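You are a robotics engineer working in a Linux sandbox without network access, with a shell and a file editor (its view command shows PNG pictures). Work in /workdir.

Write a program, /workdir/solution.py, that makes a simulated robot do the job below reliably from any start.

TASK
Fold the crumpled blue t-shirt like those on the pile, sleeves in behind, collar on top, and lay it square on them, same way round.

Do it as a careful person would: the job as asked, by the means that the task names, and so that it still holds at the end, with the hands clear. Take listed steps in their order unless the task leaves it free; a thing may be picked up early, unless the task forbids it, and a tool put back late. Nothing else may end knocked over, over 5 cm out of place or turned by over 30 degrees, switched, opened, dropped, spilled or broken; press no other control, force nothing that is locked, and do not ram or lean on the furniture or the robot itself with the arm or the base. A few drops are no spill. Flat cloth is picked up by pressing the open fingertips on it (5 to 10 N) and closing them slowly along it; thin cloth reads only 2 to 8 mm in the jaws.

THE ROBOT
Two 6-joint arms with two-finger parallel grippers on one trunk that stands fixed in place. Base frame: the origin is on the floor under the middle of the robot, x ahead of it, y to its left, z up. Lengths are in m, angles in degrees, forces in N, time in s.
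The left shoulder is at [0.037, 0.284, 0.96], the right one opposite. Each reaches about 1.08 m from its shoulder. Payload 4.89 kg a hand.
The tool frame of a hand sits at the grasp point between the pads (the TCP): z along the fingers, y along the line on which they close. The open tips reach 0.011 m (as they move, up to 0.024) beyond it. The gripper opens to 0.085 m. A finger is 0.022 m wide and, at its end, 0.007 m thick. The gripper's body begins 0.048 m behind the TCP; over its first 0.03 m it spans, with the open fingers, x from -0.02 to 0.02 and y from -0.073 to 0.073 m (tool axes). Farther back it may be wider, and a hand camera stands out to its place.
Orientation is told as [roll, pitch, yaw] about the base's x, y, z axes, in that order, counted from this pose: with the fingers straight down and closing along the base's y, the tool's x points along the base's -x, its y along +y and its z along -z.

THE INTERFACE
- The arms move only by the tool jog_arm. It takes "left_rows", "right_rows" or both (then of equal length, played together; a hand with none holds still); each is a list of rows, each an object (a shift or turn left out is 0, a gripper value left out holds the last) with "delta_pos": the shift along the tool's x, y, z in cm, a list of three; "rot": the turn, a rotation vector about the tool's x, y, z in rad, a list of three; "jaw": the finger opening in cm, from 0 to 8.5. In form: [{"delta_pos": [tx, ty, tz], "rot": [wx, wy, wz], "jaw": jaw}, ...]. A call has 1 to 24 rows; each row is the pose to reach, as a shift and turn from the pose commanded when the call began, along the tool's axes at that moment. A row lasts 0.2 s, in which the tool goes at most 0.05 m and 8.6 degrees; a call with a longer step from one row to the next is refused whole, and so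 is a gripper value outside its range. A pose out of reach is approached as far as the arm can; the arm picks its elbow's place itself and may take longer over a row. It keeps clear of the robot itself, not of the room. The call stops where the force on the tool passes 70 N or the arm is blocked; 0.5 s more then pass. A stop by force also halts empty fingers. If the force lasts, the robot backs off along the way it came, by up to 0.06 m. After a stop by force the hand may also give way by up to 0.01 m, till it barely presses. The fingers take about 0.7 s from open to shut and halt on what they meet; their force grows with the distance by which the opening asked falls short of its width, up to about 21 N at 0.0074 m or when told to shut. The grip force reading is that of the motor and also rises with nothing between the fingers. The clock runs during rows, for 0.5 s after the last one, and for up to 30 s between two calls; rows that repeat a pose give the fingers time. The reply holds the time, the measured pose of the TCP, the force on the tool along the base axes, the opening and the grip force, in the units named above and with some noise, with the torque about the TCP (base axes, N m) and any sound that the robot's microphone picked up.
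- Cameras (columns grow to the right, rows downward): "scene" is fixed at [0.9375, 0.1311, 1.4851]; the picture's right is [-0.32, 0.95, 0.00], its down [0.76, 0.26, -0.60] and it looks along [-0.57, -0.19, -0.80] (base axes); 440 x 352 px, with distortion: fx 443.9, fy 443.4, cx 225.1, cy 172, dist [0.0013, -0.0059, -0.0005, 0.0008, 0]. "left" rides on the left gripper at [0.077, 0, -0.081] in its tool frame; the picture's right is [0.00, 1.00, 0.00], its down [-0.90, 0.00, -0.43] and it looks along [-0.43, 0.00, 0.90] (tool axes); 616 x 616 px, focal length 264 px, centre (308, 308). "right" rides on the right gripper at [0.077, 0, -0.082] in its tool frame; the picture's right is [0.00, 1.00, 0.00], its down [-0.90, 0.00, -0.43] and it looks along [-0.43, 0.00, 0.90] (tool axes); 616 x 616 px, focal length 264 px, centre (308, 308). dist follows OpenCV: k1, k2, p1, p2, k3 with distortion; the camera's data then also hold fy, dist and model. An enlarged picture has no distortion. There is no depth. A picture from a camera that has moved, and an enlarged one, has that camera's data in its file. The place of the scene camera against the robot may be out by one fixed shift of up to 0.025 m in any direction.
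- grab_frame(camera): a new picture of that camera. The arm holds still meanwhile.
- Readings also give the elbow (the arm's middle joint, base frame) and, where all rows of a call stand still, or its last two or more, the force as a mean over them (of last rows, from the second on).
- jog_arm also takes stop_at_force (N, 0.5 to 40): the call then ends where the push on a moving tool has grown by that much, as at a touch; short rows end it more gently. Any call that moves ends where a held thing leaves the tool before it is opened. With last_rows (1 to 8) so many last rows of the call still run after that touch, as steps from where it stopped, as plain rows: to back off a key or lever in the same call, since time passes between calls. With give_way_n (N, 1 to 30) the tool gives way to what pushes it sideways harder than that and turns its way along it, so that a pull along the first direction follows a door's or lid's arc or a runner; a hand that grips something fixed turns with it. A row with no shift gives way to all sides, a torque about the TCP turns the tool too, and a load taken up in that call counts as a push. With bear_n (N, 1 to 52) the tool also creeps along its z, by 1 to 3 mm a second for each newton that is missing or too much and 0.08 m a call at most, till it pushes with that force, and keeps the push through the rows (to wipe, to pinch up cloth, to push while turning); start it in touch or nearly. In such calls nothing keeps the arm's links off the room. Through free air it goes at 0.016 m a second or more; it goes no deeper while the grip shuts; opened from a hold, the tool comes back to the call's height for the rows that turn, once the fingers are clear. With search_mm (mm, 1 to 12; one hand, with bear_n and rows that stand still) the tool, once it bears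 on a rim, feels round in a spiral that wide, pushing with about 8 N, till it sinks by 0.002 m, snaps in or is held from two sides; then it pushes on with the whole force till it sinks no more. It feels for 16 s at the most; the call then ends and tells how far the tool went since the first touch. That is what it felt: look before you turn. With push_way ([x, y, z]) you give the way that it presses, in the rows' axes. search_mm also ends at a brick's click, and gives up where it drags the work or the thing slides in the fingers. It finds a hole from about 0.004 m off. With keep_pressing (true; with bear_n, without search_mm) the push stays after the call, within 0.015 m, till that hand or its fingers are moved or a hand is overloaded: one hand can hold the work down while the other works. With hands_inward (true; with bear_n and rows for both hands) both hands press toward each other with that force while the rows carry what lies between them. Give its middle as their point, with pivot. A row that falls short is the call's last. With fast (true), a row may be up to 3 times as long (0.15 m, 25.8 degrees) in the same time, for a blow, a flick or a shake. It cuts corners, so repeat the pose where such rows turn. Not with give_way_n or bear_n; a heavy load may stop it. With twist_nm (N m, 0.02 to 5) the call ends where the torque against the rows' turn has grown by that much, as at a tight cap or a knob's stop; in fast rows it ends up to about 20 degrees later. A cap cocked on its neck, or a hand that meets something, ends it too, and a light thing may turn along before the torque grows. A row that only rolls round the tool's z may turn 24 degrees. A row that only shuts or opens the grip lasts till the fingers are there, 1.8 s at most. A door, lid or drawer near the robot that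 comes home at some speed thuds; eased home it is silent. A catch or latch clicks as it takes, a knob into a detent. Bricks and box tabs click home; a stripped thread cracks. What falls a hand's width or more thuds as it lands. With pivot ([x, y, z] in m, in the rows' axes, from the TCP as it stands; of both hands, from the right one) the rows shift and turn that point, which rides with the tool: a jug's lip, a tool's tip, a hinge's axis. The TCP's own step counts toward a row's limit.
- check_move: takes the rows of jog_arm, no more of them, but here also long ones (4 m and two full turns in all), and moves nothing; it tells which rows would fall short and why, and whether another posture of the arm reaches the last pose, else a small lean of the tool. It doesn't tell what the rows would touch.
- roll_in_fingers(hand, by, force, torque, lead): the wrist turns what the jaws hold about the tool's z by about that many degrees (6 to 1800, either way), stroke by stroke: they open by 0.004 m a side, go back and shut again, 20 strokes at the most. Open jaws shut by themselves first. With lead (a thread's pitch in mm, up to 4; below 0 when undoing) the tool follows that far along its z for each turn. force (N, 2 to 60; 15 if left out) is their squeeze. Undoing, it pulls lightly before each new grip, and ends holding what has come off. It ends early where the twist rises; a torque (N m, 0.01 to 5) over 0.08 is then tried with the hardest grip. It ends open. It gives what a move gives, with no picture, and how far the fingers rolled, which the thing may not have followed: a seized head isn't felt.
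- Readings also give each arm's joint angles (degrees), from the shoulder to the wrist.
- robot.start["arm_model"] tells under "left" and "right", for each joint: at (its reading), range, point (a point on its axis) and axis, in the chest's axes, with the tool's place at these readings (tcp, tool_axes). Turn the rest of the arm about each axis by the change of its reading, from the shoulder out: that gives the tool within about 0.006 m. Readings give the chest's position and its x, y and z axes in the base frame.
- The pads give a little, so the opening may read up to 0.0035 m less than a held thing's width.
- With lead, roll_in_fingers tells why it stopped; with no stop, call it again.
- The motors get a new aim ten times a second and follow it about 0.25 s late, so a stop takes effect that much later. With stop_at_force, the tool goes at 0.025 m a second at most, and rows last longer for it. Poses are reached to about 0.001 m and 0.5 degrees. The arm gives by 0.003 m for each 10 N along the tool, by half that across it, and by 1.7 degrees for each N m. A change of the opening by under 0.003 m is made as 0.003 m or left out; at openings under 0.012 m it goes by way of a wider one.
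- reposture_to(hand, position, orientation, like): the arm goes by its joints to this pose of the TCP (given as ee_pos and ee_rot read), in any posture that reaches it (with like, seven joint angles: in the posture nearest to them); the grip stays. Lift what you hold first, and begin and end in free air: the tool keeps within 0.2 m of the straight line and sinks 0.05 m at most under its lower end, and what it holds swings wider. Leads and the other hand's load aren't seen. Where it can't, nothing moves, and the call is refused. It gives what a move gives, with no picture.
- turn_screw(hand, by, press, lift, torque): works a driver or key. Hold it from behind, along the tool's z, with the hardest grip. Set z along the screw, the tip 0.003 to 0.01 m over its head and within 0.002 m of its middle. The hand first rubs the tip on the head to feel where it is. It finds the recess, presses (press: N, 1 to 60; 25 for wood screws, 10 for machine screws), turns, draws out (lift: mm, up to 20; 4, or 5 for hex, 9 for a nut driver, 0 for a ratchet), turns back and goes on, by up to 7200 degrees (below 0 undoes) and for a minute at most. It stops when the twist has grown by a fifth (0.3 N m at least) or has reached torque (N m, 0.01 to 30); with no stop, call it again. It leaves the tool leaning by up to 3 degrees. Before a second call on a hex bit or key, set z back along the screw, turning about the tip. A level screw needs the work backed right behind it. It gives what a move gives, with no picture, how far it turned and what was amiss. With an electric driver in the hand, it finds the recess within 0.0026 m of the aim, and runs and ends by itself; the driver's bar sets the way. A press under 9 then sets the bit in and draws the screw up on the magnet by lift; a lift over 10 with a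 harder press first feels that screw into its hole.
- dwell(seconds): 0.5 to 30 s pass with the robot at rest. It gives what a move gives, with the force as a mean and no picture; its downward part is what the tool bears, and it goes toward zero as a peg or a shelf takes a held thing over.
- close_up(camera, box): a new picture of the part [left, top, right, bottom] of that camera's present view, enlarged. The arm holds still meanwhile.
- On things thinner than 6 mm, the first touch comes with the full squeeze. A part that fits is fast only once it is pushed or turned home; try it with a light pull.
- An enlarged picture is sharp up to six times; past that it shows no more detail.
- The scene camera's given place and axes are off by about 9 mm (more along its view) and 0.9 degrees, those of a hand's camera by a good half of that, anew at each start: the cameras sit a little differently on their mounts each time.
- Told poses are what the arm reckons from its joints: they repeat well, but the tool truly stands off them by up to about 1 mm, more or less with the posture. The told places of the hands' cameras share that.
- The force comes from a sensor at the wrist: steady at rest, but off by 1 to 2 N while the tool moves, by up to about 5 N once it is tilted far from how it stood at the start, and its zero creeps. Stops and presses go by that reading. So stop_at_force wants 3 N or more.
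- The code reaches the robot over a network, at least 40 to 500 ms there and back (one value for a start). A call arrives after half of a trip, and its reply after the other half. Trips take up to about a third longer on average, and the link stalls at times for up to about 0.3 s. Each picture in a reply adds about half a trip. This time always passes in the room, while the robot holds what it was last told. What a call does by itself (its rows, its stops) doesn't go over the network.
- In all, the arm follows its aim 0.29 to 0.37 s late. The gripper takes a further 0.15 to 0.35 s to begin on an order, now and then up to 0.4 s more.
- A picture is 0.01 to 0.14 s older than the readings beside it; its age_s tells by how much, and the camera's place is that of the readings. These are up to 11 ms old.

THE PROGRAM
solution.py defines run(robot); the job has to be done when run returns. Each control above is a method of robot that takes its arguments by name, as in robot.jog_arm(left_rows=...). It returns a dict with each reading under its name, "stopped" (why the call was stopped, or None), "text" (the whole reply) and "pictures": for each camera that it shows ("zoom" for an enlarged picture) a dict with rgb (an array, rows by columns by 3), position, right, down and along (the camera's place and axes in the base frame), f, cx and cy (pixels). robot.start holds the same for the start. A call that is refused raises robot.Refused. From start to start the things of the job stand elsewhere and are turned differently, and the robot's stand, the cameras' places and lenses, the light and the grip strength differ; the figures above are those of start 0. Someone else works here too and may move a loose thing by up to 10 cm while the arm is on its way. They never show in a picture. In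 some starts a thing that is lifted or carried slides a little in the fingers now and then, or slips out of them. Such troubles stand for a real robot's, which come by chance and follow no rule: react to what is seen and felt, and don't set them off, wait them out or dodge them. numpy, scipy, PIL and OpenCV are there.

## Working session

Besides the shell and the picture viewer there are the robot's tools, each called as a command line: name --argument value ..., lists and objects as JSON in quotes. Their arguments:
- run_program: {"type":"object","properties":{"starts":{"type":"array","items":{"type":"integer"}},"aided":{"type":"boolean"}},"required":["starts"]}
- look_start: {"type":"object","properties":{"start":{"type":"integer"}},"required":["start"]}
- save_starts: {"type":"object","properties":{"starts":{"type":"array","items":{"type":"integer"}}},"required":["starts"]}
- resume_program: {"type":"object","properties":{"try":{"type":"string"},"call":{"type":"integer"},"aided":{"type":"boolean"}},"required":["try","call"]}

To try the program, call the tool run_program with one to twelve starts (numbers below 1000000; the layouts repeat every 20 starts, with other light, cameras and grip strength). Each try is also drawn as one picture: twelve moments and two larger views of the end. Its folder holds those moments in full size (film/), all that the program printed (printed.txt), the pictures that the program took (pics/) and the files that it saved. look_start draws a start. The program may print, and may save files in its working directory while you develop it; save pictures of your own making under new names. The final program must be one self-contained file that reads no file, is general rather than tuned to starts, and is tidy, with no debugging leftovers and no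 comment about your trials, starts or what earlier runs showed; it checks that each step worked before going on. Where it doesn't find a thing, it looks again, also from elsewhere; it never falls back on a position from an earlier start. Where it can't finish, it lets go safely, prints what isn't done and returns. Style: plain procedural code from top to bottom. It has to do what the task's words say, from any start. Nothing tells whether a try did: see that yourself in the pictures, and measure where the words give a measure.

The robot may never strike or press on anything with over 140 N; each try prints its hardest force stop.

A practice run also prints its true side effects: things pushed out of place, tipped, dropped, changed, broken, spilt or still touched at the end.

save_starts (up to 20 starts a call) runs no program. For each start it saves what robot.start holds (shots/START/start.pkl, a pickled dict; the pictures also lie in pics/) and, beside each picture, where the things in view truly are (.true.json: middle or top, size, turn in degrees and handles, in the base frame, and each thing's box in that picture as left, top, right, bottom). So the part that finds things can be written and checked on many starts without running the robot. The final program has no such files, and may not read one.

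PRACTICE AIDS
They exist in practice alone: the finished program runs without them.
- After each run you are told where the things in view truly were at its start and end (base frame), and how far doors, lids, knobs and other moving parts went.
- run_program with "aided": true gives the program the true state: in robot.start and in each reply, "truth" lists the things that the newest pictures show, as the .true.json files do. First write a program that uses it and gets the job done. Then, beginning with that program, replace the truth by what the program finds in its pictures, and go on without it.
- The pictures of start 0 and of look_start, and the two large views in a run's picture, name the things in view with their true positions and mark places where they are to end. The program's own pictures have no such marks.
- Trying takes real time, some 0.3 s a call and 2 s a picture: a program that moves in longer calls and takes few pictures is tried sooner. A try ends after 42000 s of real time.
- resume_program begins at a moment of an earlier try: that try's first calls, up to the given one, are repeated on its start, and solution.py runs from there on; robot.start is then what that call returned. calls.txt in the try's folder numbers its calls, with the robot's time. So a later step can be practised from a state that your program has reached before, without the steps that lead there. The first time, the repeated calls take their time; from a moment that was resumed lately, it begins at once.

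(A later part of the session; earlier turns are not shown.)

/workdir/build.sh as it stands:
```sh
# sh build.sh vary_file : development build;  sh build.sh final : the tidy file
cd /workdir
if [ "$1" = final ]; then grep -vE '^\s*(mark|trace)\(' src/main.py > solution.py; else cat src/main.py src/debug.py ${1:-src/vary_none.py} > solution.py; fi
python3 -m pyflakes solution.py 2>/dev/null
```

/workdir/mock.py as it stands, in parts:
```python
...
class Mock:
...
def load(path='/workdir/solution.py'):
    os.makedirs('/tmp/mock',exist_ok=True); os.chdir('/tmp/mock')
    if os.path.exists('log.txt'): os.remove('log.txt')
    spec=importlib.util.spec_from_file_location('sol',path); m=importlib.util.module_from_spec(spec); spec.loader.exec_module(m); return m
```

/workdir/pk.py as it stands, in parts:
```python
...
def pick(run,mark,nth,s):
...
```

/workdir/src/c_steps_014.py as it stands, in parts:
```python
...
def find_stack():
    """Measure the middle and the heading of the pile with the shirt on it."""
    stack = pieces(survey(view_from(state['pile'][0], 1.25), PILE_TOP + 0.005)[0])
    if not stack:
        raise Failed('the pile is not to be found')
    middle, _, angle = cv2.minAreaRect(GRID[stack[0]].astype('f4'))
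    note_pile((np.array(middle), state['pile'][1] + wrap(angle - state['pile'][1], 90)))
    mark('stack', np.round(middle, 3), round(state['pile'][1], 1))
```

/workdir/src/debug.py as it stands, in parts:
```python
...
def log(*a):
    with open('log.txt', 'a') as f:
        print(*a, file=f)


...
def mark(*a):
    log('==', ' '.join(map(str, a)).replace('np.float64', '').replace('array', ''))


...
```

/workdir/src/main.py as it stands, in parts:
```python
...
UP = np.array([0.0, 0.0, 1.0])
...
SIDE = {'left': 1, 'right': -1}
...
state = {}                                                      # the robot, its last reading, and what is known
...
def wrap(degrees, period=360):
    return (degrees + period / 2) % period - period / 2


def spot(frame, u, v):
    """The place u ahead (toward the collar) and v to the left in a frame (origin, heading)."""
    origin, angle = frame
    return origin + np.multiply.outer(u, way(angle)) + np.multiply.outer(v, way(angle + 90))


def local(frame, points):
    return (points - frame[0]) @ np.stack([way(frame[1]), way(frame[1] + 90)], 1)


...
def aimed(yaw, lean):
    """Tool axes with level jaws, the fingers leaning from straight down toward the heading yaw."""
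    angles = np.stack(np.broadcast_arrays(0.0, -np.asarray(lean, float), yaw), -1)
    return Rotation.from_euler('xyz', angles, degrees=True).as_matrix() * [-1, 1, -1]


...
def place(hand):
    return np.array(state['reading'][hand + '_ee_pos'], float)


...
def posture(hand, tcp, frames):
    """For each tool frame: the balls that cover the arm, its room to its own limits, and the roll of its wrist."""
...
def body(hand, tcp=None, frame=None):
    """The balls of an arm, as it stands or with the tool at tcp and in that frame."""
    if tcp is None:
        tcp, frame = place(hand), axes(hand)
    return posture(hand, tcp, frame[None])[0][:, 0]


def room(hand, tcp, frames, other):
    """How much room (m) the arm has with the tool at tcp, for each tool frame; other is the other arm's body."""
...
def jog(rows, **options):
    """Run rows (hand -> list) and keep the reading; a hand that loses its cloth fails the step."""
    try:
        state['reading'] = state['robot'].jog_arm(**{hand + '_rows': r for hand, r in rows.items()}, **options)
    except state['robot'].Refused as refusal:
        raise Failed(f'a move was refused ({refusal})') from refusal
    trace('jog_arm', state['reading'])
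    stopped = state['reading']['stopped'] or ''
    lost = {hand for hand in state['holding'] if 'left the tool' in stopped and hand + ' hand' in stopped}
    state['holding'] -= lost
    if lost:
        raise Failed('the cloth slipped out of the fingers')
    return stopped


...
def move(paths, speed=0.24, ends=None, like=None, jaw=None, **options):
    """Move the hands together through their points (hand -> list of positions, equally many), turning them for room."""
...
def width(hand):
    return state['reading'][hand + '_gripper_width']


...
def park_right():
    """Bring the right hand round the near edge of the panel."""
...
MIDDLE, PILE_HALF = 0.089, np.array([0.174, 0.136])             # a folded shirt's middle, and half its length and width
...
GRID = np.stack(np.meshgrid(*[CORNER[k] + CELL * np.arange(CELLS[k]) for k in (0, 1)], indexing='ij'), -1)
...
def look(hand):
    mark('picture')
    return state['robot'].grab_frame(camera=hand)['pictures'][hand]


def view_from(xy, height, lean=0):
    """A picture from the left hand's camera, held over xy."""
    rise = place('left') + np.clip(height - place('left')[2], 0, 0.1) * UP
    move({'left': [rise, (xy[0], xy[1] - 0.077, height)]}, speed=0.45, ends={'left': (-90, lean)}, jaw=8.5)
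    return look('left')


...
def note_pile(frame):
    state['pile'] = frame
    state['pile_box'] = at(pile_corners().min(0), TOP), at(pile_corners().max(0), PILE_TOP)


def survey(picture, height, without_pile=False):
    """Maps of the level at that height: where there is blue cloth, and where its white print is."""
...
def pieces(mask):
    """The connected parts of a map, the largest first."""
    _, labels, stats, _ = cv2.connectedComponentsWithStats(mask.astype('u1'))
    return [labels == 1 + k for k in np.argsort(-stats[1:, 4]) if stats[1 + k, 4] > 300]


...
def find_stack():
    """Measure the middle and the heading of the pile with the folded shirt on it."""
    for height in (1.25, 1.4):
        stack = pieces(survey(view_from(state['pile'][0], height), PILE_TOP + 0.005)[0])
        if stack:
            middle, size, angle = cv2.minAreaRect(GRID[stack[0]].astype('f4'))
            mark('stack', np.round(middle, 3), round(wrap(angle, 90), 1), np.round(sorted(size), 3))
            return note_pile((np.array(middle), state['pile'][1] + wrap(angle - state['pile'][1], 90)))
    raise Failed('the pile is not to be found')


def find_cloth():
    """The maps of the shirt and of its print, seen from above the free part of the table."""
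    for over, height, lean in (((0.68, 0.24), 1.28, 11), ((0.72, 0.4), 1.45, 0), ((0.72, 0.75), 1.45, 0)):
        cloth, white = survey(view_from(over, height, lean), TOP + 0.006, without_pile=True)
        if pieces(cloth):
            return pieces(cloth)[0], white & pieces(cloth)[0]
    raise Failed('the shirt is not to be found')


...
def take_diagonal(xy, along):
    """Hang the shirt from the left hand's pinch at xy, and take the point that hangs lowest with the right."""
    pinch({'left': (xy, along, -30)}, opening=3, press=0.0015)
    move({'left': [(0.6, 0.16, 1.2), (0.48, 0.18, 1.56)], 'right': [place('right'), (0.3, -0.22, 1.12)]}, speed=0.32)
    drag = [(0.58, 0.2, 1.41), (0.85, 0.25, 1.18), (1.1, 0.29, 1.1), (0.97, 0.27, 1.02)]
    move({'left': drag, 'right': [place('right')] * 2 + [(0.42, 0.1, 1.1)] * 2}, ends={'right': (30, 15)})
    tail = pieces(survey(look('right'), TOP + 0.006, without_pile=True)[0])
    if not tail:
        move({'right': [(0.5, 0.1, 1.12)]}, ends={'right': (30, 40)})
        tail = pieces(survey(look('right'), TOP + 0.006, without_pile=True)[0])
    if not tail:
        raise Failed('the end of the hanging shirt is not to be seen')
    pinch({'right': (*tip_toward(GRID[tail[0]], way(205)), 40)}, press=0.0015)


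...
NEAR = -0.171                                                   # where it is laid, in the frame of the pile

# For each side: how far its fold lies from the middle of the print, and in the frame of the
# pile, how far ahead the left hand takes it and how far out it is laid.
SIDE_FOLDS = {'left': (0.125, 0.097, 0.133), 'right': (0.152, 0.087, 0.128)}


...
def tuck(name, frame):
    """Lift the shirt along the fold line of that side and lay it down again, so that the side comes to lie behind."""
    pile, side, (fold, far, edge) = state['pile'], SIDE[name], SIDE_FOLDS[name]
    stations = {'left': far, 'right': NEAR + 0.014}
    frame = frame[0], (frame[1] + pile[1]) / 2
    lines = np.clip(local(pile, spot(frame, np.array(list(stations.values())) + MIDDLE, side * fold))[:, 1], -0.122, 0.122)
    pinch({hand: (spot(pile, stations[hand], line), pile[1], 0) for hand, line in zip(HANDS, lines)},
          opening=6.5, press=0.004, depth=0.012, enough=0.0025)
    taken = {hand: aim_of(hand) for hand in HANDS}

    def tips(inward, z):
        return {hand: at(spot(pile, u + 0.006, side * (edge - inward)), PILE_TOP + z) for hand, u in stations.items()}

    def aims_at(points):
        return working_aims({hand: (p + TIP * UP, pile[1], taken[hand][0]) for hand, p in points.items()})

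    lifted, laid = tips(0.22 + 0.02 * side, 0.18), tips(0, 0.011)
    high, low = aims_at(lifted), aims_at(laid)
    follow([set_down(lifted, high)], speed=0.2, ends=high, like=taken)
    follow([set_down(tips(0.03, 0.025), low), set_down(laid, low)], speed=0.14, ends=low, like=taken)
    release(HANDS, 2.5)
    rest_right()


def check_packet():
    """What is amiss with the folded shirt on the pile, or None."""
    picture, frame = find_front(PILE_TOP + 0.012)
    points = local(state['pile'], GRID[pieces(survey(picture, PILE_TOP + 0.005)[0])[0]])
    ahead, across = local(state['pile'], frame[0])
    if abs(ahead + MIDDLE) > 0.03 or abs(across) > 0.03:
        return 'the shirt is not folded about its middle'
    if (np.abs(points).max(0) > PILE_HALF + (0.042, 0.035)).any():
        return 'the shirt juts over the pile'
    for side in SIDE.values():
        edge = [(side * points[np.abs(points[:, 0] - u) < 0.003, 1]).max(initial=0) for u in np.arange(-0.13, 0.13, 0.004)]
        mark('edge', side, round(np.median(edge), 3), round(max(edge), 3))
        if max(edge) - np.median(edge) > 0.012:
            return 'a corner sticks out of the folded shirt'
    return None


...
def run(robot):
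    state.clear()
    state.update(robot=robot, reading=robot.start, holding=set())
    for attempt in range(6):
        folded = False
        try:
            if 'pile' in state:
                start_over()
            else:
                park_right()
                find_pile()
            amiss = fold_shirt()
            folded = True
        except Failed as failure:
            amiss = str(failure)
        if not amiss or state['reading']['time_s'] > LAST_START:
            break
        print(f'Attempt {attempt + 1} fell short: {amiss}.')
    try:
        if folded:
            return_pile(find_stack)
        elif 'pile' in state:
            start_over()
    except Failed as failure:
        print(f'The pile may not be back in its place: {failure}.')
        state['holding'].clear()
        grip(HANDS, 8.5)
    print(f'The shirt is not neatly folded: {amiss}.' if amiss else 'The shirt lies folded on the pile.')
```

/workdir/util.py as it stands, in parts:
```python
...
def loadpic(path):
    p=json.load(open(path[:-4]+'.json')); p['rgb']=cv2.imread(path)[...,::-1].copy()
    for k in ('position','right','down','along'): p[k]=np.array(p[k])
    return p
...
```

View /workdir/v/a.jpg

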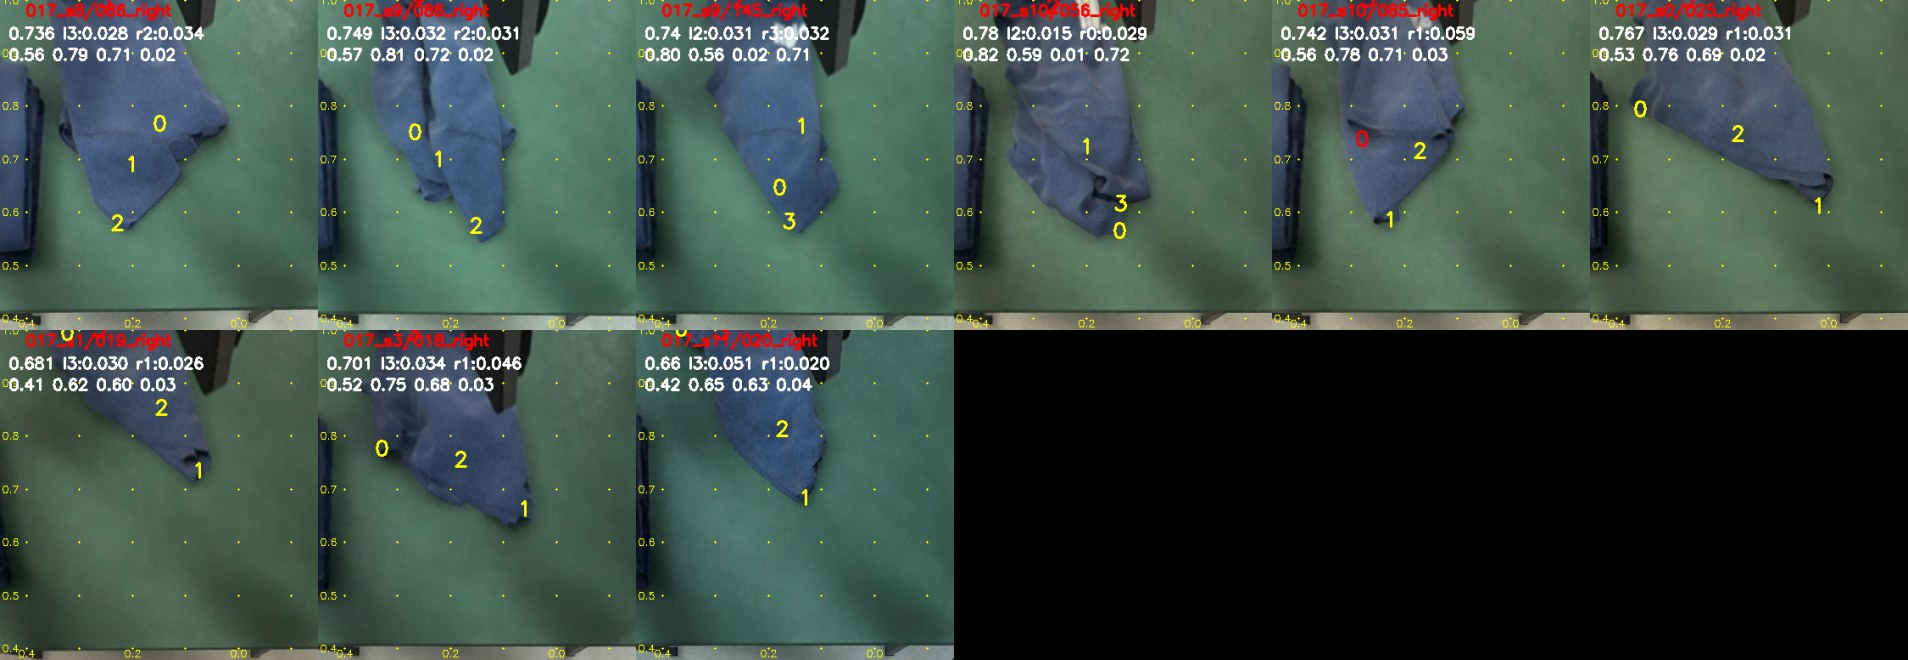

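```bash
cd /workdir && awk '/^== shoulder/{n++} n>=4' runs/017_start8/log.txt | head -75 | sed -E 's/ w=[0-9]+//; s/0\.([0-9]{3})[0-9]/.\1/g' | cut -c1-200; grep -n -i -E "thud|sound|left the" runs/017_start8/calls.txt | head
```

```text
== shoulder [0.657 0.081] 58.9 .011 0
#71 t=211.0 l:[0.497, .345, .816] a(-70,-0) F[0.2, -0.1, -0.1] w29.7 g0.0 r:[.253, -.111, .954] a(50,10) F[0.2, 0.6, 0.0] w85.1 g0.0 
     T [[0.836, 0.364, 0.77], [0.42, 0.301, 0.743], [0.381, -0.107, 0.641], [0.991, -0.089, 0.754]] n[0.641, -0.012, 0.746] open 0.71
#72 t=214.7 l:[.501, .343, 0.766] a(-70,0) F[0.2, 0.1, 2.1] w29.7 g0.1 r:[.253, -.111, .954] a(50,10) F[0.3, 0.6, -0.3] w85.1 g0.1 
     T [[0.836, 0.364, 0.77], [0.42, 0.301, 0.743], [0.381, -0.107, 0.641], [0.991, -0.089, 0.754]] n[0.641, -0.012, 0.746] open 0.71
== pinch left [0.501 0.343] ((-70.0), (0.0)) z .002
#73 t=217.7 l:[.501, .343, .766] a(-70,0) F[1.4, -0.7, 5.7] w5.9 g2.0 r:[.253, -.111, .954] a(50,10) F[0.3, 0.6, -0.3] w85.1 g0.0 
     T [[0.831, 0.361, 0.774], [0.426, 0.307, 0.742], [0.381, -0.107, 0.64], [0.991, -0.089, 0.754]] n[0.641, -0.012, 0.746] open 0.71
#74 t=219.3 l:[.502, .343, .766] a(-70,-0) F[-0.4, -0.4, 5.8] w1.7 g35.3 r:[.253, -.111, .954] a(50,10) F[0.3, 0.6, -0.4] w85.1 g0.1 
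     T [[0.83, 0.361, 0.774], [0.428, 0.309, 0.742], [0.381, -0.108, 0.639], [0.991, -0.089, 0.754]] n[0.641, -0.012, 0.746] open 0.7
== grip ('left', .001, 35.3, 5.8)
#75 t=220.3 l:[.501, .343, .777] a(-70,-0) F[0.3, -0.4, -0.1] w1.7 g34.7 r:[.253, -.111, .954] a(50,10) F[0.3, 0.5, -0.1] w85.1 g0.1 
     T [[0.831, 0.361, 0.774], [0.428, 0.309, 0.742], [0.381, -0.108, 0.639], [0.991, -0.089, 0.754]] n[0.641, -0.012, 0.746] open 0.71
== held ('left', .001, 34.7)
#76 t=224.3 l:[.477, 0.178, 1.5596] a(-60,40) F[-0.9, -0.9, -3.1] w1.1 g33.8 r:[.299, -.219, 1.1199] a(50,10) F[0.1, 0.4, -0.7] w85.1 g0.0 
     T [[0.41, 0.12, 1.234], [0.461, 0.122, 1.415], [0.383, 0.226, 1.007], [0.555, 0.182, 0.867]] n[0.43, 0.133, 0.814] open 0.1
#77 t=230.1 l:[.970, .265, 1.0192] a(-10,60) F[-1.6, -2.4, -1.9] w0.8 g31.4 r:[.419, .099, 1.1006] a(30,15) F[0.2, 0.4, 0.1] w85.1 g0.1 
     T [[0.942, 0.268, 0.771], [0.98, 0.225, 0.889], [0.746, 0.31, 0.755], [0.704, 0.161, 0.741]] n[0.567, 0.146, 0.75] open 0.27
== picture
#78 t=232.5 l:[.970, .265, 1.0194] a(-10,60) F[-1.1, -2.0, -1.1] w0.8 g31.8 r:[.579, .130, .777] a(10,20) F[0.2, 0.6, 0.4] w35.6 g0.2 
     T [[0.942, 0.268, 0.77], [0.977, 0.226, 0.889], [0.746, 0.31, 0.755], [0.704, 0.161, 0.741]] n[0.569, 0.146, 0.747] open 0.27
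#79 t=234.2 l:[.970, 0.265, 1.0195] a(-10,60) F[-1.3, -1.8, -1.9] w0.8 g31.7 r:[0.58, .130, .767] a(10,20) F[0.3, 0.5, 1.6] w35.6 g0.3 
     T [[0.942, 0.268, 0.77], [0.978, 0.226, 0.889], [0.746, 0.31, 0.755], [0.704, 0.161, 0.741]] n[0.572, 0.149, 0.741] open 0.27
== pinch right [0.587 0.132] ((10.0), (20.0)) z .001
#80 t=237.3 l:[.970, .264, 1.0195] a(-10,60) F[-1.3, -2.0, -1.0] w0.8 g31.4 r:[.580, .131, .767] a(10,20) F[-0.3, 0.5, 5.3] w4.8 g2.4 
     T [[0.942, 0.268, 0.77], [0.978, 0.225, 0.889], [0.747, 0.31, 0.755], [0.704, 0.161, 0.741]] n[0.576, 0.133, 0.741] open 0.26
#81 t=238.8 l:[.970, .264, 1.0195] a(-10,60) F[-1.2, -2.0, -1.2] w0.8 g31.7 r:[.580, .130, .767] a(10,20) F[0.5, 0.2, 4.0] w2.5 g38.0 
     T [[0.942, 0.268, 0.77], [0.978, 0.225, 0.889], [0.747, 0.31, 0.755], [0.704, 0.161, 0.741]] n[0.576, 0.13, 0.741] open 0.26
== grip ('right', .002, 38.0, 4.0)
#82 t=239.8 l:[.970, .264, 1.0194] a(-10,60) F[-1.5, -2.1, -1.6] w0.8 g32.4 r:[.579, .130, .779] a(10,20) F[0.2, 0.5, -0.1] w2.5 g37.6 
     T [[0.942, 0.268, 0.77], [0.978, 0.225, 0.889], [0.747, 0.31, 0.755], [0.704, 0.161, 0.741]] n[0.575, 0.131, 0.752] open 0.27
== held ('right', .002, 37.6)
#83 t=242.2 l:[.939, .379, 1.1997] a(-20,40) F[-1.7, -1.7, -2.5] w0.8 g31.3 r:[.481, .140, 1.1798] a(40,30) F[0.3, 0.8, -0.5] w2.5 g37.3 
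     T [[0.746, 0.325, 0.954], [0.864, 0.341, 1.096], [0.576, 0.293, 0.868], [0.505, 0.143, 0.827]] n[0.481, 0.141, 1.152] open 0.23
#84 t=253.6 l:[.939, .379, 1.2004] a(-20,40) F[-1.3, -2.0, -1.1] w0.0 g21.8 r:[.255, .020, 1.1698] a(40,30) F[-0.1, 1.0, -0.6] w2.5 g37.4 
     T [[0.518, 0.164, 0.742], [0.54, 0.189, 0.742], [0.161, -0.04, 0.781], [0.125, -0.026, 0.858]] n[0.256, 0.022, 1.142] open 0.21
== span 0.773 l1:0.637 r3:0.341
#85 t=255.9 l:[0.921, .581, 1.2994] a(-10,40) F[-1.0, -1.4, -1.8] w0.0 g21.7 r:[.239, .261, 1.2795] a(50,40) F[0.2, 1.0, -1.5] w2.5 g37.2 
     T [[0.321, 0.292, 0.553], [0.206, 0.34, 0.544], [0.316, 0.218, 0.885], [0.291, 0.179, 0.941]] n[0.242, 0.266, 1.253] open 0.08
#86 t=259.8 l:[.974, -.068, .792] a(-20,40) F[-1.5, -0.9, -1.3] w0.0 g21.8 r:[.229, -.111, .881] a(50,10) F[0.4, 0.5, -1.5] w2.5 g37.9 
     T [[0.292, -0.205, 0.155], [0.205, -0.157, 0.138], [0.278, -0.2, 0.487], [0.241, -0.222, 0.542]] n[0.223, -0.118, 0.856] open 0.06
#87 t=262.7 l:[.974, -.068, .792] a(-20,40) F[-1.3, -1.2, -1.4] w84.8 g0.1 r:[.229, -.111, .881] a(50,10) F[0.2, 0.9, 0.3] w85.1 g0.0 
     T [[0.301, -0.123, 0.01], [0.234, -0.059, 0.036], [0.261, -0.165, 0.002], [0.259, -0.201, 0.009]] n[0.295, -0.28, 0.002] open 0.16
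#88 t=263.9 l:[.966, -.064, 0.864] a(-20,40) F[-1.4, -2.2, -1.3] w84.8 g0.1 r:[.226, -.113, .956] a(50,10) F[0.0, 0.6, -0.2] w85.1 g0.1 
     T [[0.301, -0.123, 0.01], [0.234, -0.059, 0.036], [0.261, -0.165, 0.002], [0.259, -0.201, 0.009]] n[0.295, -0.28, 0.002] open 0.16
#89 t=266.4 l:[.679, .162, 1.2797] a(-90,11) F[-0.3, 0.3, -0.9] w84.8 g0.1 r:[.227, -.113, .956] a(50,10) F[-0.1, 0.4, -0.2] w85.1 g0.1 
     T [[0.301, -0.123, 0.01], [0.234, -0.059, 0.036], [0.261, -0.165, 0.002], [0.259, -0.201, 0.009]] n[0.295, -0.28, 0.002] open 0.16
== picture
== tight -0.203 1
== FAILED the arms find no way with room
#90 t=268.3 l:[.679, .162, 1.2795] a(-90,11) F[-0.2, -0.7, -0.7] w40.3 g0.1 r:[0.227, -.113, .956] a(50,10) F[0.2, 0.2, -0.3] w40.0 g0.1 
     T [[0.301, -0.123, 0.01], [0.234, -0.059, 0.036], [0.261, -0.165, 0.002], [0.259, -0.201, 0.009]] n[0.295, -0.28, 0.002] open 0.16
#91 t=269.4 l:[.679, .162, 1.2896] a(-90,10) F[0.4, -1.2, -0.1] w40.3 g0.1 r:[.227, -.113, .999] a(50,10) F[0.3, 0.2, -0.6] w40.0 g0.1 
     T [[0.301, -0.123, 0.01], [0.234, -0.059, 0.036], [0.261, -0.165, 0.002], [0.259, -0.201, 0.009]] n[0.295, -0.28, 0.002] open 0.16
#92 t=271.3 l:[.598, .499, 1.2504] a(-90,10) F[0.5, -0.2, 0.4] w40.3 g0.0 r:[.227, -.113, 1.0] a(50,10) F[0.0, 0.3, -0.2] w40.0 g0.2 
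     T [[0.301, -0.123, 0.01], [0.234, -0.059, 0.036], [0.261, -0.165, 0.002], [0.259, -0.201, 0.009]] n[0.295, -0.28, 0.002] open 0.16
#93 t=273.3 l:[.681, .163, 1.2786] a(-90,11) F[-0.2, -0.5, 0.1] w84.8 g0.0 r:[.227, -0.114, 1.0002] a(50,10) F[0.0, 0.3, -0.4] w40.0 g0.0 
     T [[0.301, -0.123, 0.01], [0.234, -0.059, 0.036], [0.261, -0.165, 0.002], [0.259, -0.201, 0.009]] n[0.295, -0.28, 0.002] open 0.16
== picture
== tight -0.203 1
== FAILED the arms find no way with room
#94 t=275.2 l:[.682, .163, 1.279] a(-90,11) F[-0.1, 0.0, 0.1] w40.0 g0.2 r:[.227, -.113, 1.0002] a(50,10) F[0.0, 0.4, -0.2] w40.0 g0.1 
     T [[0.301, -0.123, 0.01], [0.234, -0.059, 0.036], [0.261, -0.165, 0.002], [0.259, -0.201, 0.009]] n[0.295, -0.28, 0.002] open 0.16
#95 t=276.3 l:[.681, .163, 1.2892] a(-90,10) F[-0.5, -0.5, -0.9] w40.0 g0.0 r:[.227, -.113, 1.0102] a(50,10) F[-0.1, 0.5, -0.2] w40.0 g0.0 
     T [[0.301, -0.123, 0.01], [0.234, -0.059, 0.036], [0.261, -0.165, 0.002], [0.259, -0.201, 0.009]] n[0.295, -0.28, 0.002] open 0.16
#96 t=278.1 l:[.598, .499, 1.2514] a(-89,10) F[0.2, -0.3, -0.1] w40.0 g0.1 r:[.227, -.113, 1.01] a(50,10) F[0.0, 0.6, -0.1] w40.0 g0.1 
     T [[0.301, -0.123, 0.01], [0.234, -0.059, 0.036], [0.261, -0.165, 0.002], [0.259, -0.201, 0.009]] n[0.295, -0.28, 0.002] open 0.16
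#97 t=280.0 l:[.678, 0.161, 1.2784] a(-90,11) F[0.3, -0.9, 0.4] w85.1 g0.0 r:[.227, -0.114, 1.01] a(50,10) F[0.0, 0.5, 0.0] w40.0 g0.1 
     T [[0.301, -0.123, 0.01], [0.234, -0.059, 0.036], [0.261, -0.165, 0.002], [0.259, -0.201, 0.009]] n[0.295, -0.28, 0.002] open 0.16
== picture
== tight -0.203 1
== FAILED the arms find no way with room
#98 t=281.9 l:[.678, .162, 1.2787] a(-90,11) F[0.2, 0.4, 0.0] w40.0 g0.0 r:[.227, -.113, 1.01] a(50,10) F[0.0, 0.6, -0.1] w40.0 g0.1 
     T [[0.301, -0.123, 0.01], [0.234, -0.059, 0.036], [0.261, -0.165, 0.002], [0.259, -0.201, 0.009]] n[0.295, -0.28, 0.002] open 0.16
#99 t=283.2 l:[.678, .161, 1.289] a(-90,10) F[-1.1, -1.0, -0.7] w40.0 g0.2 r:[.227, -.113, 1.0203] a(50,10) F[0.2, 0.5, -0.8] w40.0 g0.1 
```

View /workdir/runs/017_start8/film.png

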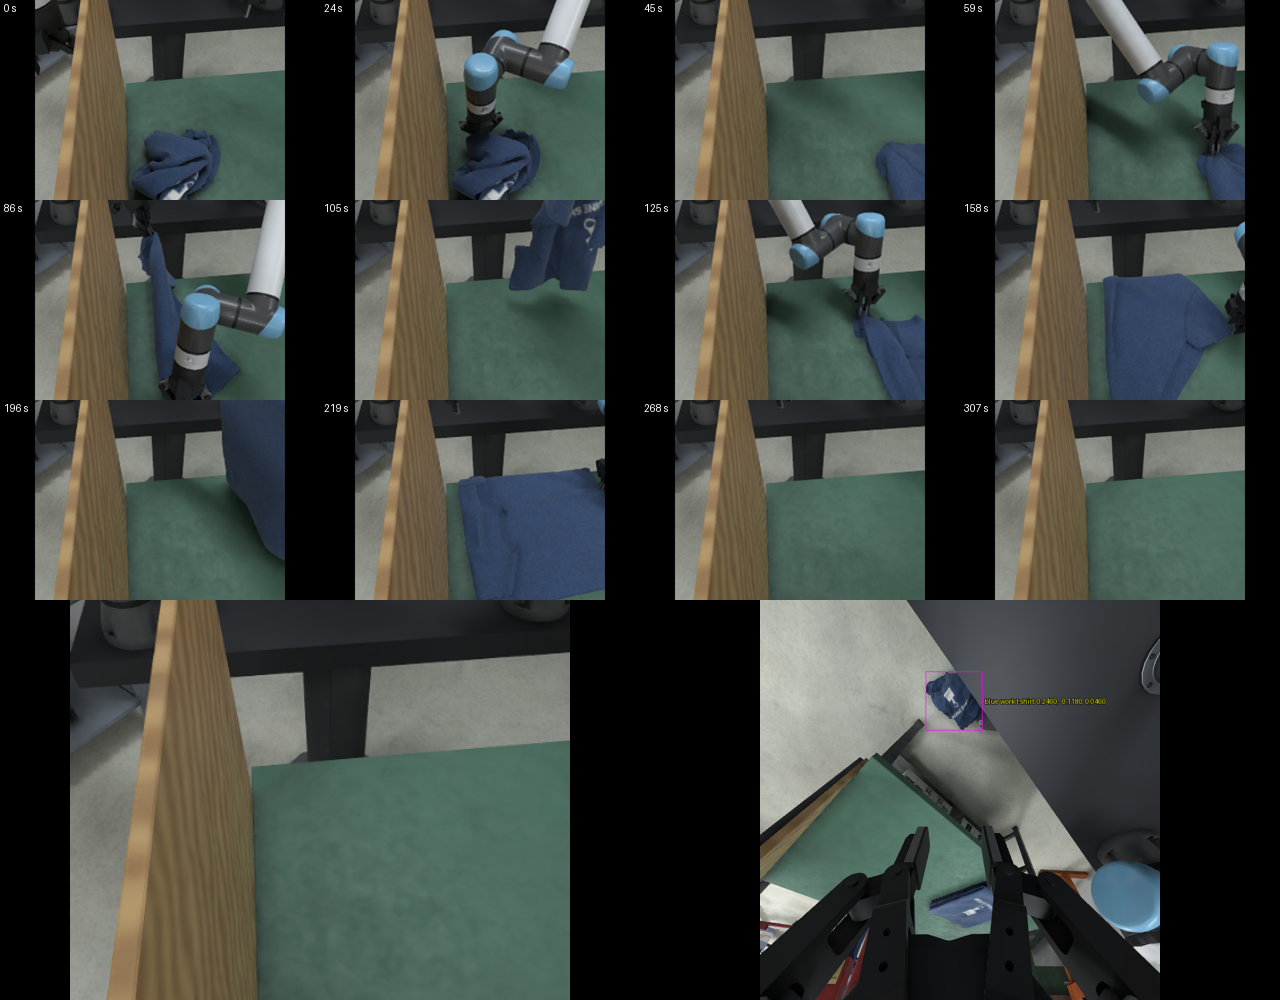

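```bash
cd /workdir && cat mock.py | head -90; cat plan.py | head -40; grep -E "^== pile" runs/017_start10/log.txt | tail -2
```

```text
"""Kinematic stand-in for the robot: checks row limits, reach and clearances, draws flat polygons."""
import numpy as np, cv2, pickle, sys, os, importlib.util, time
from scipy.spatial.transform import Rotation as Rot
import kin
def aimof(f):
    y=np.arctan2(f[1,1],f[0,1])-np.pi/2
    return '(%d,%d)'%(round((np.degrees(y)+180)%360-180),round(np.degrees(np.arctan2(f[0,2]*np.cos(y)+f[1,2]*np.sin(y),-f[2,2]))))
class Refused(Exception): pass
class Mock:
    Refused=Refused
    def __init__(s,i=0,scene=None,verbose=True):
        s.start=pickle.load(open(f'/workdir/shots/{i}/start.pkl','rb'))
        s.p={h:np.array(s.start[h+'_ee_pos']) for h in ('left','right')}
        s.R={h:kin.rpy(*s.start[h+'_ee_rot']) for h in s.p}
        s.w={h:0.085 for h in s.p}; s.t=0; s.n=0; s.scene=scene; s.verbose=verbose; s.truth=None; s.j={}; s.cpu=time.process_time(); s.think=0
    def reply(s,stopped=None):
        r={'stopped':stopped,'text':'','time_s':round(s.t,1),'pictures':{}}
        for h in s.p:
            r[h+'_ee_pos']=s.p[h].round(4).tolist()
            r[h+'_ee_rot']=Rot.from_matrix(s.R[h]@kin.DOWN).as_euler('xyz',degrees=True).round(1).tolist()
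            r[h+'_force']=[0,0,0]; r[h+'_gripper_width']=s.w[h]; r[h+'_gripper_force']=20
        if s.truth: r['truth']=s.truth(s)
        s.cpu=time.process_time()
        return r
    def jog_arm(s,left_rows=None,right_rows=None,fast=False,stop_at_force=None,**kw):
        s.think+=time.process_time()-s.cpu
        s.n+=1; rows={h:r for h,r in (('left',left_rows),('right',right_rows)) if r}
        n={len(r) for r in rows.values()}; assert len(n)==1; n=n.pop(); assert 1<=n<=24
        if stop_at_force==3: n=int(n*0.55+0.5)
        lost=None
        if getattr(s,'slip',None):
            import inspect
            names=[f.function for f in inspect.stack()]
            if s.slip[0] in names and 'pinch' not in names and 'find_front' not in names:
                s.sn=getattr(s,'sn',0)+1
                if s.sn>=int(s.slip[1]) and s.w[s.slip[2]]<0.01: lost=s.slip[2]; n=max(1,n//2); s.slip=None
        p0,R0=dict(s.p),dict(s.R); worst={}; k=3 if fast else 1
        def w(name,v,i):
            if name not in worst or v<worst[name][0]: worst[name]=(v,i)
        for i in range(n):
            for h,r in rows.items():
                p=p0[h]+R0[h]@np.array(r[i].get('delta_pos',[0,0,0]))/100; R=R0[h]@Rot.from_rotvec(r[i].get('rot',[0,0,0])).as_matrix()
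                if np.linalg.norm(p-s.p[h])>0.05*k or np.degrees(Rot.from_matrix(R@s.R[h].T).magnitude())>8.6*k: raise Refused(f'row {i} too far')
                s.p[h],s.R[h]=p,R
                if 'jaw' in r[i]: assert 0<=r[i]['jaw']<=8.5; s.w[h]=max(0.0045,r[i]['jaw']/100)
            K={h:kin.ik(h,s.p[h],s.R[h]) for h in s.p}
            for h in rows:
                q=K[h]
                if q is None: w(h+' inner',-1,i); continue
                w(h+' reach',0.816-q['L']+0.012,i)
                if 'caps' not in q: continue
                w(h+' panel',kin.panel(q),i); w(h+' table',kin.table(q)+0.01,i)
                w(h+' stand',kin.boxdist(q['caps'][2:6],np.array([-0.2,-0.6,0]),np.array([0.17,0.6,0.8]))-0.02,i)
                w(h+' sing',(q['sing']-0.2)/4,i); w(h+' j7',(175-abs(q['j'][6]))/300,i); w(h+' j4',(164-q['j'][3])/300,i)
                if h in s.j: w(h+' jump',(45*k-abs(q['j']-s.j[h]).max())/300,i)
                s.j[h]=q['j']
            if all(q and 'caps' in q for q in K.values()): w('arms',kin.armdist(K['left'],K['right'])-0.01,i)
        s.t+=0.2*n+0.9+(1.2 if n==1 else 0)+(0.8 if stop_at_force else 0)
        bad={a:(round(float(v),3),i) for a,(v,i) in worst.items() if v<0.014}
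        if s.verbose or bad: print(s.n,'t=%.0f'%s.t,n,*[f'{h[0]}{s.p[h].round(2)}{aimof(s.R[h])}' for h in rows],'BAD '+str(bad) if bad else '')
        if lost: return s.reply(f'What the {lost} hand held has left the tool')
        return s.reply('as much as was asked' if stop_at_force else None)
    def dwell(s,seconds): s.n+=1; s.t+=seconds; return s.reply()
    def picture(s,camera,box=None):
        s.n+=1; s.t+=0.4
        if camera=='scene': return {'pictures':{'scene':s.start['pictures']['scene']},'text':'','stopped':None}
        R=s.R[camera]; pic={'position':s.p[camera]+R@[0.077,0,-0.081],'right':R@[0,1,0],'down':R@[-0.9025,0,-0.4307],'along':R@[-0.4307,0,0.9025],'f':263.7,'cx':308.,'cy':308.}
        if box is not None:
            z=616/max(box[2]-box[0],box[3]-box[1]); pic.update(f=263.7*z,cx=(308-box[0])*z,cy=(308-box[1])*z)
        u,v=np.meshgrid(np.arange(616),np.arange(616))
        d=pic['along']+((u-pic['cx'])/pic['f'])[...,None]*pic['right']+((v-pic['cy'])/pic['f'])[...,None]*pic['down']
        im=np.zeros((616,616,3),'u1'); im[:]=(150,145,130)
        def paint(poly,z,col):
            t=(z-pic['position'][2])/d[...,2]; P=pic['position'][:2]+d[...,:2]*t[...,None]
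            m=np.zeros((1400,1600),'u1'); cv2.fillPoly(m,[((np.array(poly)[:,::-1]+[0.4,0])*1000).astype('i4')],1)
            k=cv2.remap(m,((P[...,1]+0.4)*1000).astype('f4'),(P[...,0]*1000).astype('f4'),cv2.INTER_NEAREST)
            im[(k>0)&(t>0)]=col
        paint([(0.41,-0.2),(1.21,-0.2),(1.21,1),(0.41,1)],0.74,(90,120,97))
        for item in s.scene(s): paint(*item)
        pic['rgb']=im; s.cpu=time.process_time()
        return {'pictures':{'zoom' if box is not None else camera:pic},'text':'','stopped':None}
    def grab_frame(s,camera): return s.picture(camera)
    def close_up(s,camera,box): return s.picture(camera,box)
    def check_move(s,**kw): return {'text':''}
BLUE=(60,78,105)
def load(path='/workdir/solution.py'):
    os.makedirs('/tmp/mock',exist_ok=True); os.chdir('/tmp/mock')
    if os.path.exists('log.txt'): os.remove('log.txt')
    spec=importlib.util.spec_from_file_location('sol',path); m=importlib.util.module_from_spec(spec); spec.loader.exec_module(m); return m
"""python3 plan.py out cols height z files... : plan views (robot's view: +x up, +y left)"""
import sys, util, cv2, numpy as np, mont
def view(f,z=0.745,x0=0.33,x1=1.17,y0=-0.24,y1=0.56,s=0.0015):
    im=util.rect(util.loadpic(f),z,x0,x1,y0,y1,s)[::-1,::-1,::-1].copy()
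    for x in np.arange(0.3,1.3,0.1):
        for y in np.arange(-0.2,1.0,0.1):
            cv2.circle(im,(int((y1-y)/s),int((x1-x)/s)),1,(0,255,255),-1)
        cv2.putText(im,'%.1f'%x,(2,int((x1-x)/s)+4),0,0.4,(0,255,255),1)
    for y in np.arange(-0.2,1.0,0.2): cv2.putText(im,'%.1f'%y,(int((y1-y)/s)-10,im.shape[0]-4),0,0.4,(0,255,255),1)
    cv2.putText(im,f.replace('runs/','').replace('pics/','').replace('start','s')[:-4],(30,18),0,0.6,(0,0,255),2)
    return im
if __name__=='__main__':
    mont.mont([view(f,float(sys.argv[4])) for f in sys.argv[5:]],sys.argv[1],int(sys.argv[2]),int(sys.argv[3]))
== pile [(([0.695, 0.331]), (2.7), (0.0048))]
== pile [(([0.604, 0.325]), (3.0), (0.0046))]
```

```bash
cd /workdir && cat > t24.py <<'EOF'
import mock,numpy as np
m=mock.load()
r=mock.Mock(0,lambda s:[],verbose=False); m.state.update(robot=r,reading=r.start,holding=set())
other=m.body('right',np.array([0.29,-0.16,1.08]),m.aimed(20,0))
print('      '+' '.join('%5.2f'%y for y in np.arange(0.2,0.91,0.1)))
for lean in (0,11):
  for x in (0.55,0.6,0.65,0.7,0.75,0.8):
    row=[]
    for y in np.arange(0.2,0.91,0.1):
        hs=[h for h in np.arange(1.1,1.6,0.01) if m.room('left',(x,y-0.077,h),m.aimed(-90,lean)[None],other)[0]>0.003]
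        row.append(max(hs) if hs else 0)
    print(lean,'%.2f'%x,' '.join('%5.2f'%h for h in row))
EOF
python3 -W ignore t24.py
cat > t25.py <<'EOF'
import mock,numpy as np,util,pk,re,os
P={s:(pk.pick('017','edge',0,s),[l for l in open(f'runs/017_start{s}/log.txt') if l.startswith('== pile')][-1]) for s in (0,1,2,3,4,5,6,7,11)}
pics={s:util.loadpic(P[s][0]) for s in P}
m=mock.load()
for s in P:
    v=[float(x) for x in re.findall(r'-?[\d.]+',P[s][1])][:3]
    m.note_pile((np.array(v[:2]),v[2]))
    for z in (0.005,0.015):
        pts=m.local(m.state['pile'],m.GRID[m.pieces(m.survey(pics[s],m.PILE_TOP+z)[0])[0]])
        print(s,z,np.round(pts.min(0),3),np.round(pts.max(0),3),end=' | ')
    print()
EOF
python3 -W ignore t25.py
```

```text
       0.20  0.30  0.40  0.50  0.60  0.70  0.80  0.90
0 0.55  1.39  1.42  1.43  1.44  1.43  1.41  1.38  1.34
0 0.60  1.35  1.39  1.40  1.41  1.40  1.38  1.35  1.30
0 0.65  1.32  1.35  1.37  1.37  1.37  1.35  1.31  1.26
0 0.70  1.27  1.31  1.33  1.34  1.33  1.31  1.27  1.21
0 0.75  1.22  1.26  1.28  1.29  1.28  1.26  1.21  1.15
0 0.80  1.15  1.20  1.22  1.23  1.22  1.20  1.15  0.00
11 0.55  1.41  1.43  1.44  1.43  1.42  1.39  1.36  1.30
11 0.60  1.38  1.40  1.41  1.41  1.39  1.36  1.32  1.26
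11 0.65  1.34  1.37  1.38  1.37  1.36  1.33  1.28  1.22
11 0.70  1.30  1.32  1.34  1.33  1.32  1.28  1.24  1.17
11 0.75  1.25  1.28  1.29  1.29  1.27  1.23  1.18  1.10
11 0.80  1.18  1.22  1.23  1.23  1.21  1.17  1.11  0.00
0 0.005 [-0.212 -0.146] [0.178 0.149] | 0 0.015 [-0.21  -0.143] [0.174 0.145] | 
1 0.005 [-0.186 -0.151] [0.176 0.147] | 1 0.015 [-0.182 -0.149] [0.172 0.144] | 
2 0.005 [-0.186 -0.148] [0.176 0.149] | 2 0.015 [-0.183 -0.145] [0.172 0.145] | 
3 0.005 [-0.201 -0.152] [0.172 0.161] | 3 0.015 [-0.197 -0.15 ] [0.169 0.158] | 
4 0.005 [-0.177 -0.148] [0.191 0.148] | 4 0.015 [-0.174 -0.145] [0.187 0.146] | 
5 0.005 [-0.185 -0.155] [0.191 0.15 ] | 5 0.015 [-0.183 -0.152] [0.187 0.147] | 
6 0.005 [-0.193 -0.154] [0.186 0.156] | 6 0.015 [-0.19  -0.152] [0.182 0.153] | 
7 0.005 [-0.187 -0.146] [0.182 0.147] | 7 0.015 [-0.184 -0.144] [0.178 0.144] | 
11 0.005 [-0.198 -0.153] [0.178 0.152] | 11 0.015 [-0.194 -0.151] [0.174 0.149] | 
```

```bash
cd /workdir && cp src/main.py src/main_017.py && python3 - <<'EOF'
p='src/main.py'; s=open(p).read()
def rep(a,b):
    global s
    assert s.count(a)==1,(s.count(a),a)
    s=s.replace(a,b)
rep("""    lost = {hand for hand in state['holding'] if 'left the tool' in stopped and hand + ' hand' in stopped}
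""","""    lost = {hand for hand in state['holding'] if width(hand) < 0.0004 or ('left the tool' in stopped and hand + ' hand' in stopped)}
""")
rep('''    """A picture from the left hand's camera, held over xy."""
    rise = place('left') + np.clip(height - place('left')[2], 0, 0.1) * UP
    move({'left': [rise, (xy[0], xy[1] - 0.077, height)]}, speed=0.45, ends={'left': (-90, lean)}, jaw=8.5)
''','''    """A picture from the left hand's camera, held over xy at that height, or as high as the arm reaches."""
    point = np.array([xy[0], xy[1] - 0.077, height])
    while point[2] > 1.1 and posture('left', point, aimed(-90, lean)[None])[1][0] < 0.005:
        point[2] -= 0.02
    rise = place('left') + np.clip(min(point[2], 1.25) - place('left')[2], 0, 0.1) * UP
    move({'left': [rise, point]}, speed=0.45, ends={'left': (-90, lean)}, jaw=8.5)
''')
rep("""            middle, size, angle = cv2.minAreaRect(GRID[stack[0]].astype('f4'))
            mark('stack', np.round(middle, 3), round(wrap(angle, 90), 1), np.round(sorted(size), 3))
""","""            middle, _, angle = cv2.minAreaRect(GRID[stack[0]].astype('f4'))
            mark('stack', np.round(middle, 3), round(wrap(angle, 90), 1), np.round(sorted(_), 3))
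""")
rep("""(((0.68, 0.24), 1.28, 11), ((0.72, 0.4), 1.45, 0), ((0.72, 0.75), 1.45, 0)):""","""(((0.68, 0.24), 1.28, 11), ((0.62, 0.4), 1.38, 0), ((0.62, 0.75), 1.34, 0)):""")
rep("""    move({'left': [(0.6, 0.16, 1.2), (0.48, 0.18, 1.56)], 'right': [place('right'), (0.3, -0.22, 1.12)]}, speed=0.32)
    drag = [(0.58, 0.2, 1.41), (0.85, 0.25, 1.18), (1.1, 0.29, 1.1), (0.97, 0.27, 1.02)]
    move({'left': drag, 'right': [place('right')] * 2 + [(0.42, 0.1, 1.1)] * 2}, ends={'right': (30, 15)})
""","""    move({'left': [(0.6, 0.16, 1.2), (0.48, 0.18, 1.56)], 'right': [place('right'), (0.3, -0.22, 1.12)]}, speed=0.32)
    if state.get('shaken'):                                     # it hangs at full length: the table's edge combs it straight
        move({'left': [(0.33, 0.2, 1.53), (0.33, 0.2, 1.32), (0.58, 0.22, 1.2)]})
    else:
        move({'left': [(0.58, 0.2, 1.41)]})
    state['shaken'] = True
    drag = [(0.85, 0.25, 1.18), (1.1, 0.29, 1.1), (0.97, 0.27, 1.02)]
    move({'left': drag, 'right': [place('right')] + [(0.42, 0.1, 1.1)] * 2}, ends={'right': (30, 15)})
""")
rep("""# For each side: how far its fold lies from the middle of the print, and in the frame of the
# pile, how far ahead the left hand takes it and how far out it is laid.
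SIDE_FOLDS = {'left': (0.125, 0.097, 0.133), 'right': (0.152, 0.087, 0.128)}
""","""# For each side: how far its fold lies from the middle of the print, and in the frame of the
# pile, how far ahead the left and the right hand take it and how far out it is laid.
SIDE_FOLDS = {'left': (0.125, 0.097, -0.15, 0.133), 'right': (0.152, 0.087, -0.157, 0.128)}
""")
rep("""    pile, side, (fold, far, edge) = state['pile'], SIDE[name], SIDE_FOLDS[name]
    stations = {'left': far, 'right': NEAR + 0.014}
""","""    pile, side, (fold, far, near, edge) = state['pile'], SIDE[name], SIDE_FOLDS[name]
    stations = {'left': far, 'right': near}
    ahead = 0.006 - np.clip(0.6 * (local(pile, frame[0])[0] + MIDDLE), -0.012, 0.012)
""")
rep("spot(pile, u + 0.006, side","spot(pile, u + ahead, side")
rep("if abs(ahead + MIDDLE) > 0.03 or abs(across) > 0.03:","if abs(ahead + MIDDLE) > 0.028 or abs(across) > 0.028:")
rep("PILE_HALF + (0.042, 0.035)","PILE_HALF + (0.039, 0.035)")
open(p,'w').write(s)
EOF
grep -n "def take_diagonal" -A22 src/main.py
```

```text
663:def take_diagonal(xy, along):
664-    """Hang the shirt from the left hand's pinch at xy, and take the point that hangs lowest with the right."""
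665-    pinch({'left': (xy, along, -30)}, opening=3, press=0.0015)
666-    move({'left': [(0.6, 0.16, 1.2), (0.48, 0.18, 1.56)], 'right': [place('right'), (0.3, -0.22, 1.12)]}, speed=0.32)
667-    if state.get('shaken'):                                     # it hangs at full length: the table's edge combs it straight
668-        move({'left': [(0.33, 0.2, 1.53), (0.33, 0.2, 1.32), (0.58, 0.22, 1.2)]})
669-    else:
670-        move({'left': [(0.58, 0.2, 1.41)]})
671-    state['shaken'] = True
672-    drag = [(0.85, 0.25, 1.18), (1.1, 0.29, 1.1), (0.97, 0.27, 1.02)]
673-    move({'left': drag, 'right': [place('right')] + [(0.42, 0.1, 1.1)] * 2}, ends={'right': (30, 15)})
674-    tail = pieces(survey(look('right'), TOP + 0.006, without_pile=True)[0])
675-    if not tail:
676-        move({'right': [(0.5, 0.1, 1.12)]}, ends={'right': (30, 40)})
677-        tail = pieces(survey(look('right'), TOP + 0.006, without_pile=True)[0])
678-    if not tail:
679-        raise Failed('the end of the hanging shirt is not to be seen')
680-    pinch({'right': (*tip_toward(GRID[tail[0]], way(205)), 40)}, press=0.0015)
681-
682-
683-def lay_diagonal():
684-    """Stretch the shirt between the hands and draw it onto the table, so that its shoulders lie free."""
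685-    carry([(0.96, 0.3, 1.08), (0.94, 0.38, 1.2)], [(0.13, 0.95), (0.14, 1.18)], min(0.6, span_now() + 0.04), speed=0.32)
```

```bash
cd /workdir && python3 - <<'EOF'
p='src/main.py'; s=open(p).read()
a=s.index("    if state.get('shaken'):"); b=s.index("    tail = pieces(survey(look('right')")
s=s[:a]+"""    # A shirt that was shaken before hangs at full length: drawn up over the table's edge, its lowest corner cannot fold under.
    drag = [(0.33, 0.2, 1.53), (0.33, 0.2, 1.32), (0.58, 0.22, 1.2)] if state['shaken'] else [(0.58, 0.2, 1.41)]
    drag += [(0.85, 0.25, 1.18), (1.1, 0.29, 1.1), (0.97, 0.27, 1.02)]
    move({'left': drag, 'right': [place('right')] * (len(drag) - 2) + [(0.42, 0.1, 1.1)] * 2}, ends={'right': (30, 15)})
    state['shaken'] = True
"""+s[b:]
s=s.replace("state.update(robot=robot, reading=robot.start, holding=set())","state.update(robot=robot, reading=robot.start, holding=set(), shaken=False)")
open(p,'w').write(s)
EOF
sh build.sh; cat fl.sh; python3 -W ignore t1.py 0 0 1 2 7 4:lay_front:2:left 5:lay_cross:2:right 6:lay_diagonal:2:right 9:tuck:1:left | sh fl.sh | tail -40
cat > t26.py <<'EOF'
import mock,numpy as np
m=mock.load()
for pile in ((0.69,0.515),(0.72,0.61),(0.61,0.33),None):
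  for f in ('find_pile','find_stack','find_cloth','find_front'):
    if pile is None and f!='find_pile' or f=='find_front' and pile[0]>0.65: continue
    r=mock.Mock(1,lambda s:[],verbose=False); m.state.clear(); m.state.update(robot=r,reading=r.start,holding=set())
    m.park_right()
    if pile: m.note_pile((np.array(pile),3.))
    try: getattr(m,f)(*([0.78] if f=='find_front' else []))
    except m.Failed as e: print(pile,f,e,r.p['left'].round(2))
EOF
python3 -W ignore t26.py
```

```text
awk '{ if ($0 ~ /BAD/ && $0 ~ /arms.: .0\.0(09|1)/ && $0 !~ /,.*:.*,.*:/) next; if ($0 ~ /tight 0.009/) next; print }' | cut -c1-220
1 t=2 3 r[ 0.32 -0.23  1.06](0,0) BAD {'right panel': (0.003, 0)}
The shirt lies folded on the pile.
case 0 None think 13 t 266
The shirt lies folded on the pile.
case 1 None think 13 t 293
The shirt lies folded on the pile.
case 2 None think 12 t 270
The shirt lies folded on the pile.
case 7 None think 13 t 292
Attempt 1 fell short: the cloth slipped out of the fingers.
The shirt lies folded on the pile.
case 4 ['lay_front', '2', 'left'] think 20 t 465
== FAILED the cloth slipped out of the fingers
Attempt 1 fell short: the cloth slipped out of the fingers.
The shirt lies folded on the pile.
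case 5 ['lay_cross', '2', 'right'] think 20 t 471
== FAILED the cloth slipped out of the fingers
Attempt 1 fell short: the cloth slipped out of the fingers.
The shirt lies folded on the pile.
case 6 ['lay_diagonal', '2', 'right'] think 13 t 277
== FAILED the cloth slipped out of the fingers
Attempt 1 fell short: the cloth slipped out of the fingers.
The shirt lies folded on the pile.
case 9 ['tuck', '1', 'left'] think 23 t 504
== FAILED the cloth slipped out of the fingers
(0.69, 0.515) find_pile the pile is not to be found [0.69 0.24 1.31]
(0.69, 0.515) find_stack the pile is not to be found [0.69 0.44 1.34]
(0.69, 0.515) find_cloth the shirt is not to be found [0.62 0.67 1.34]
(0.72, 0.61) find_pile the pile is not to be found [0.72 0.33 1.31]
(0.72, 0.61) find_stack the pile is not to be found [0.72 0.53 1.3 ]
(0.72, 0.61) find_cloth the shirt is not to be found [0.62 0.67 1.34]
(0.61, 0.33) find_pile the pile is not to be found [0.61 0.05 1.31]
(0.61, 0.33) find_stack the pile is not to be found [0.61 0.25 1.38]
(0.61, 0.33) find_cloth the shirt is not to be found [0.62 0.67 1.34]
(0.61, 0.33) find_front the front of the shirt does not show [0.59 0.23 1.38]
None find_pile the pile is not to be found [0.72 0.27 1.29]
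```

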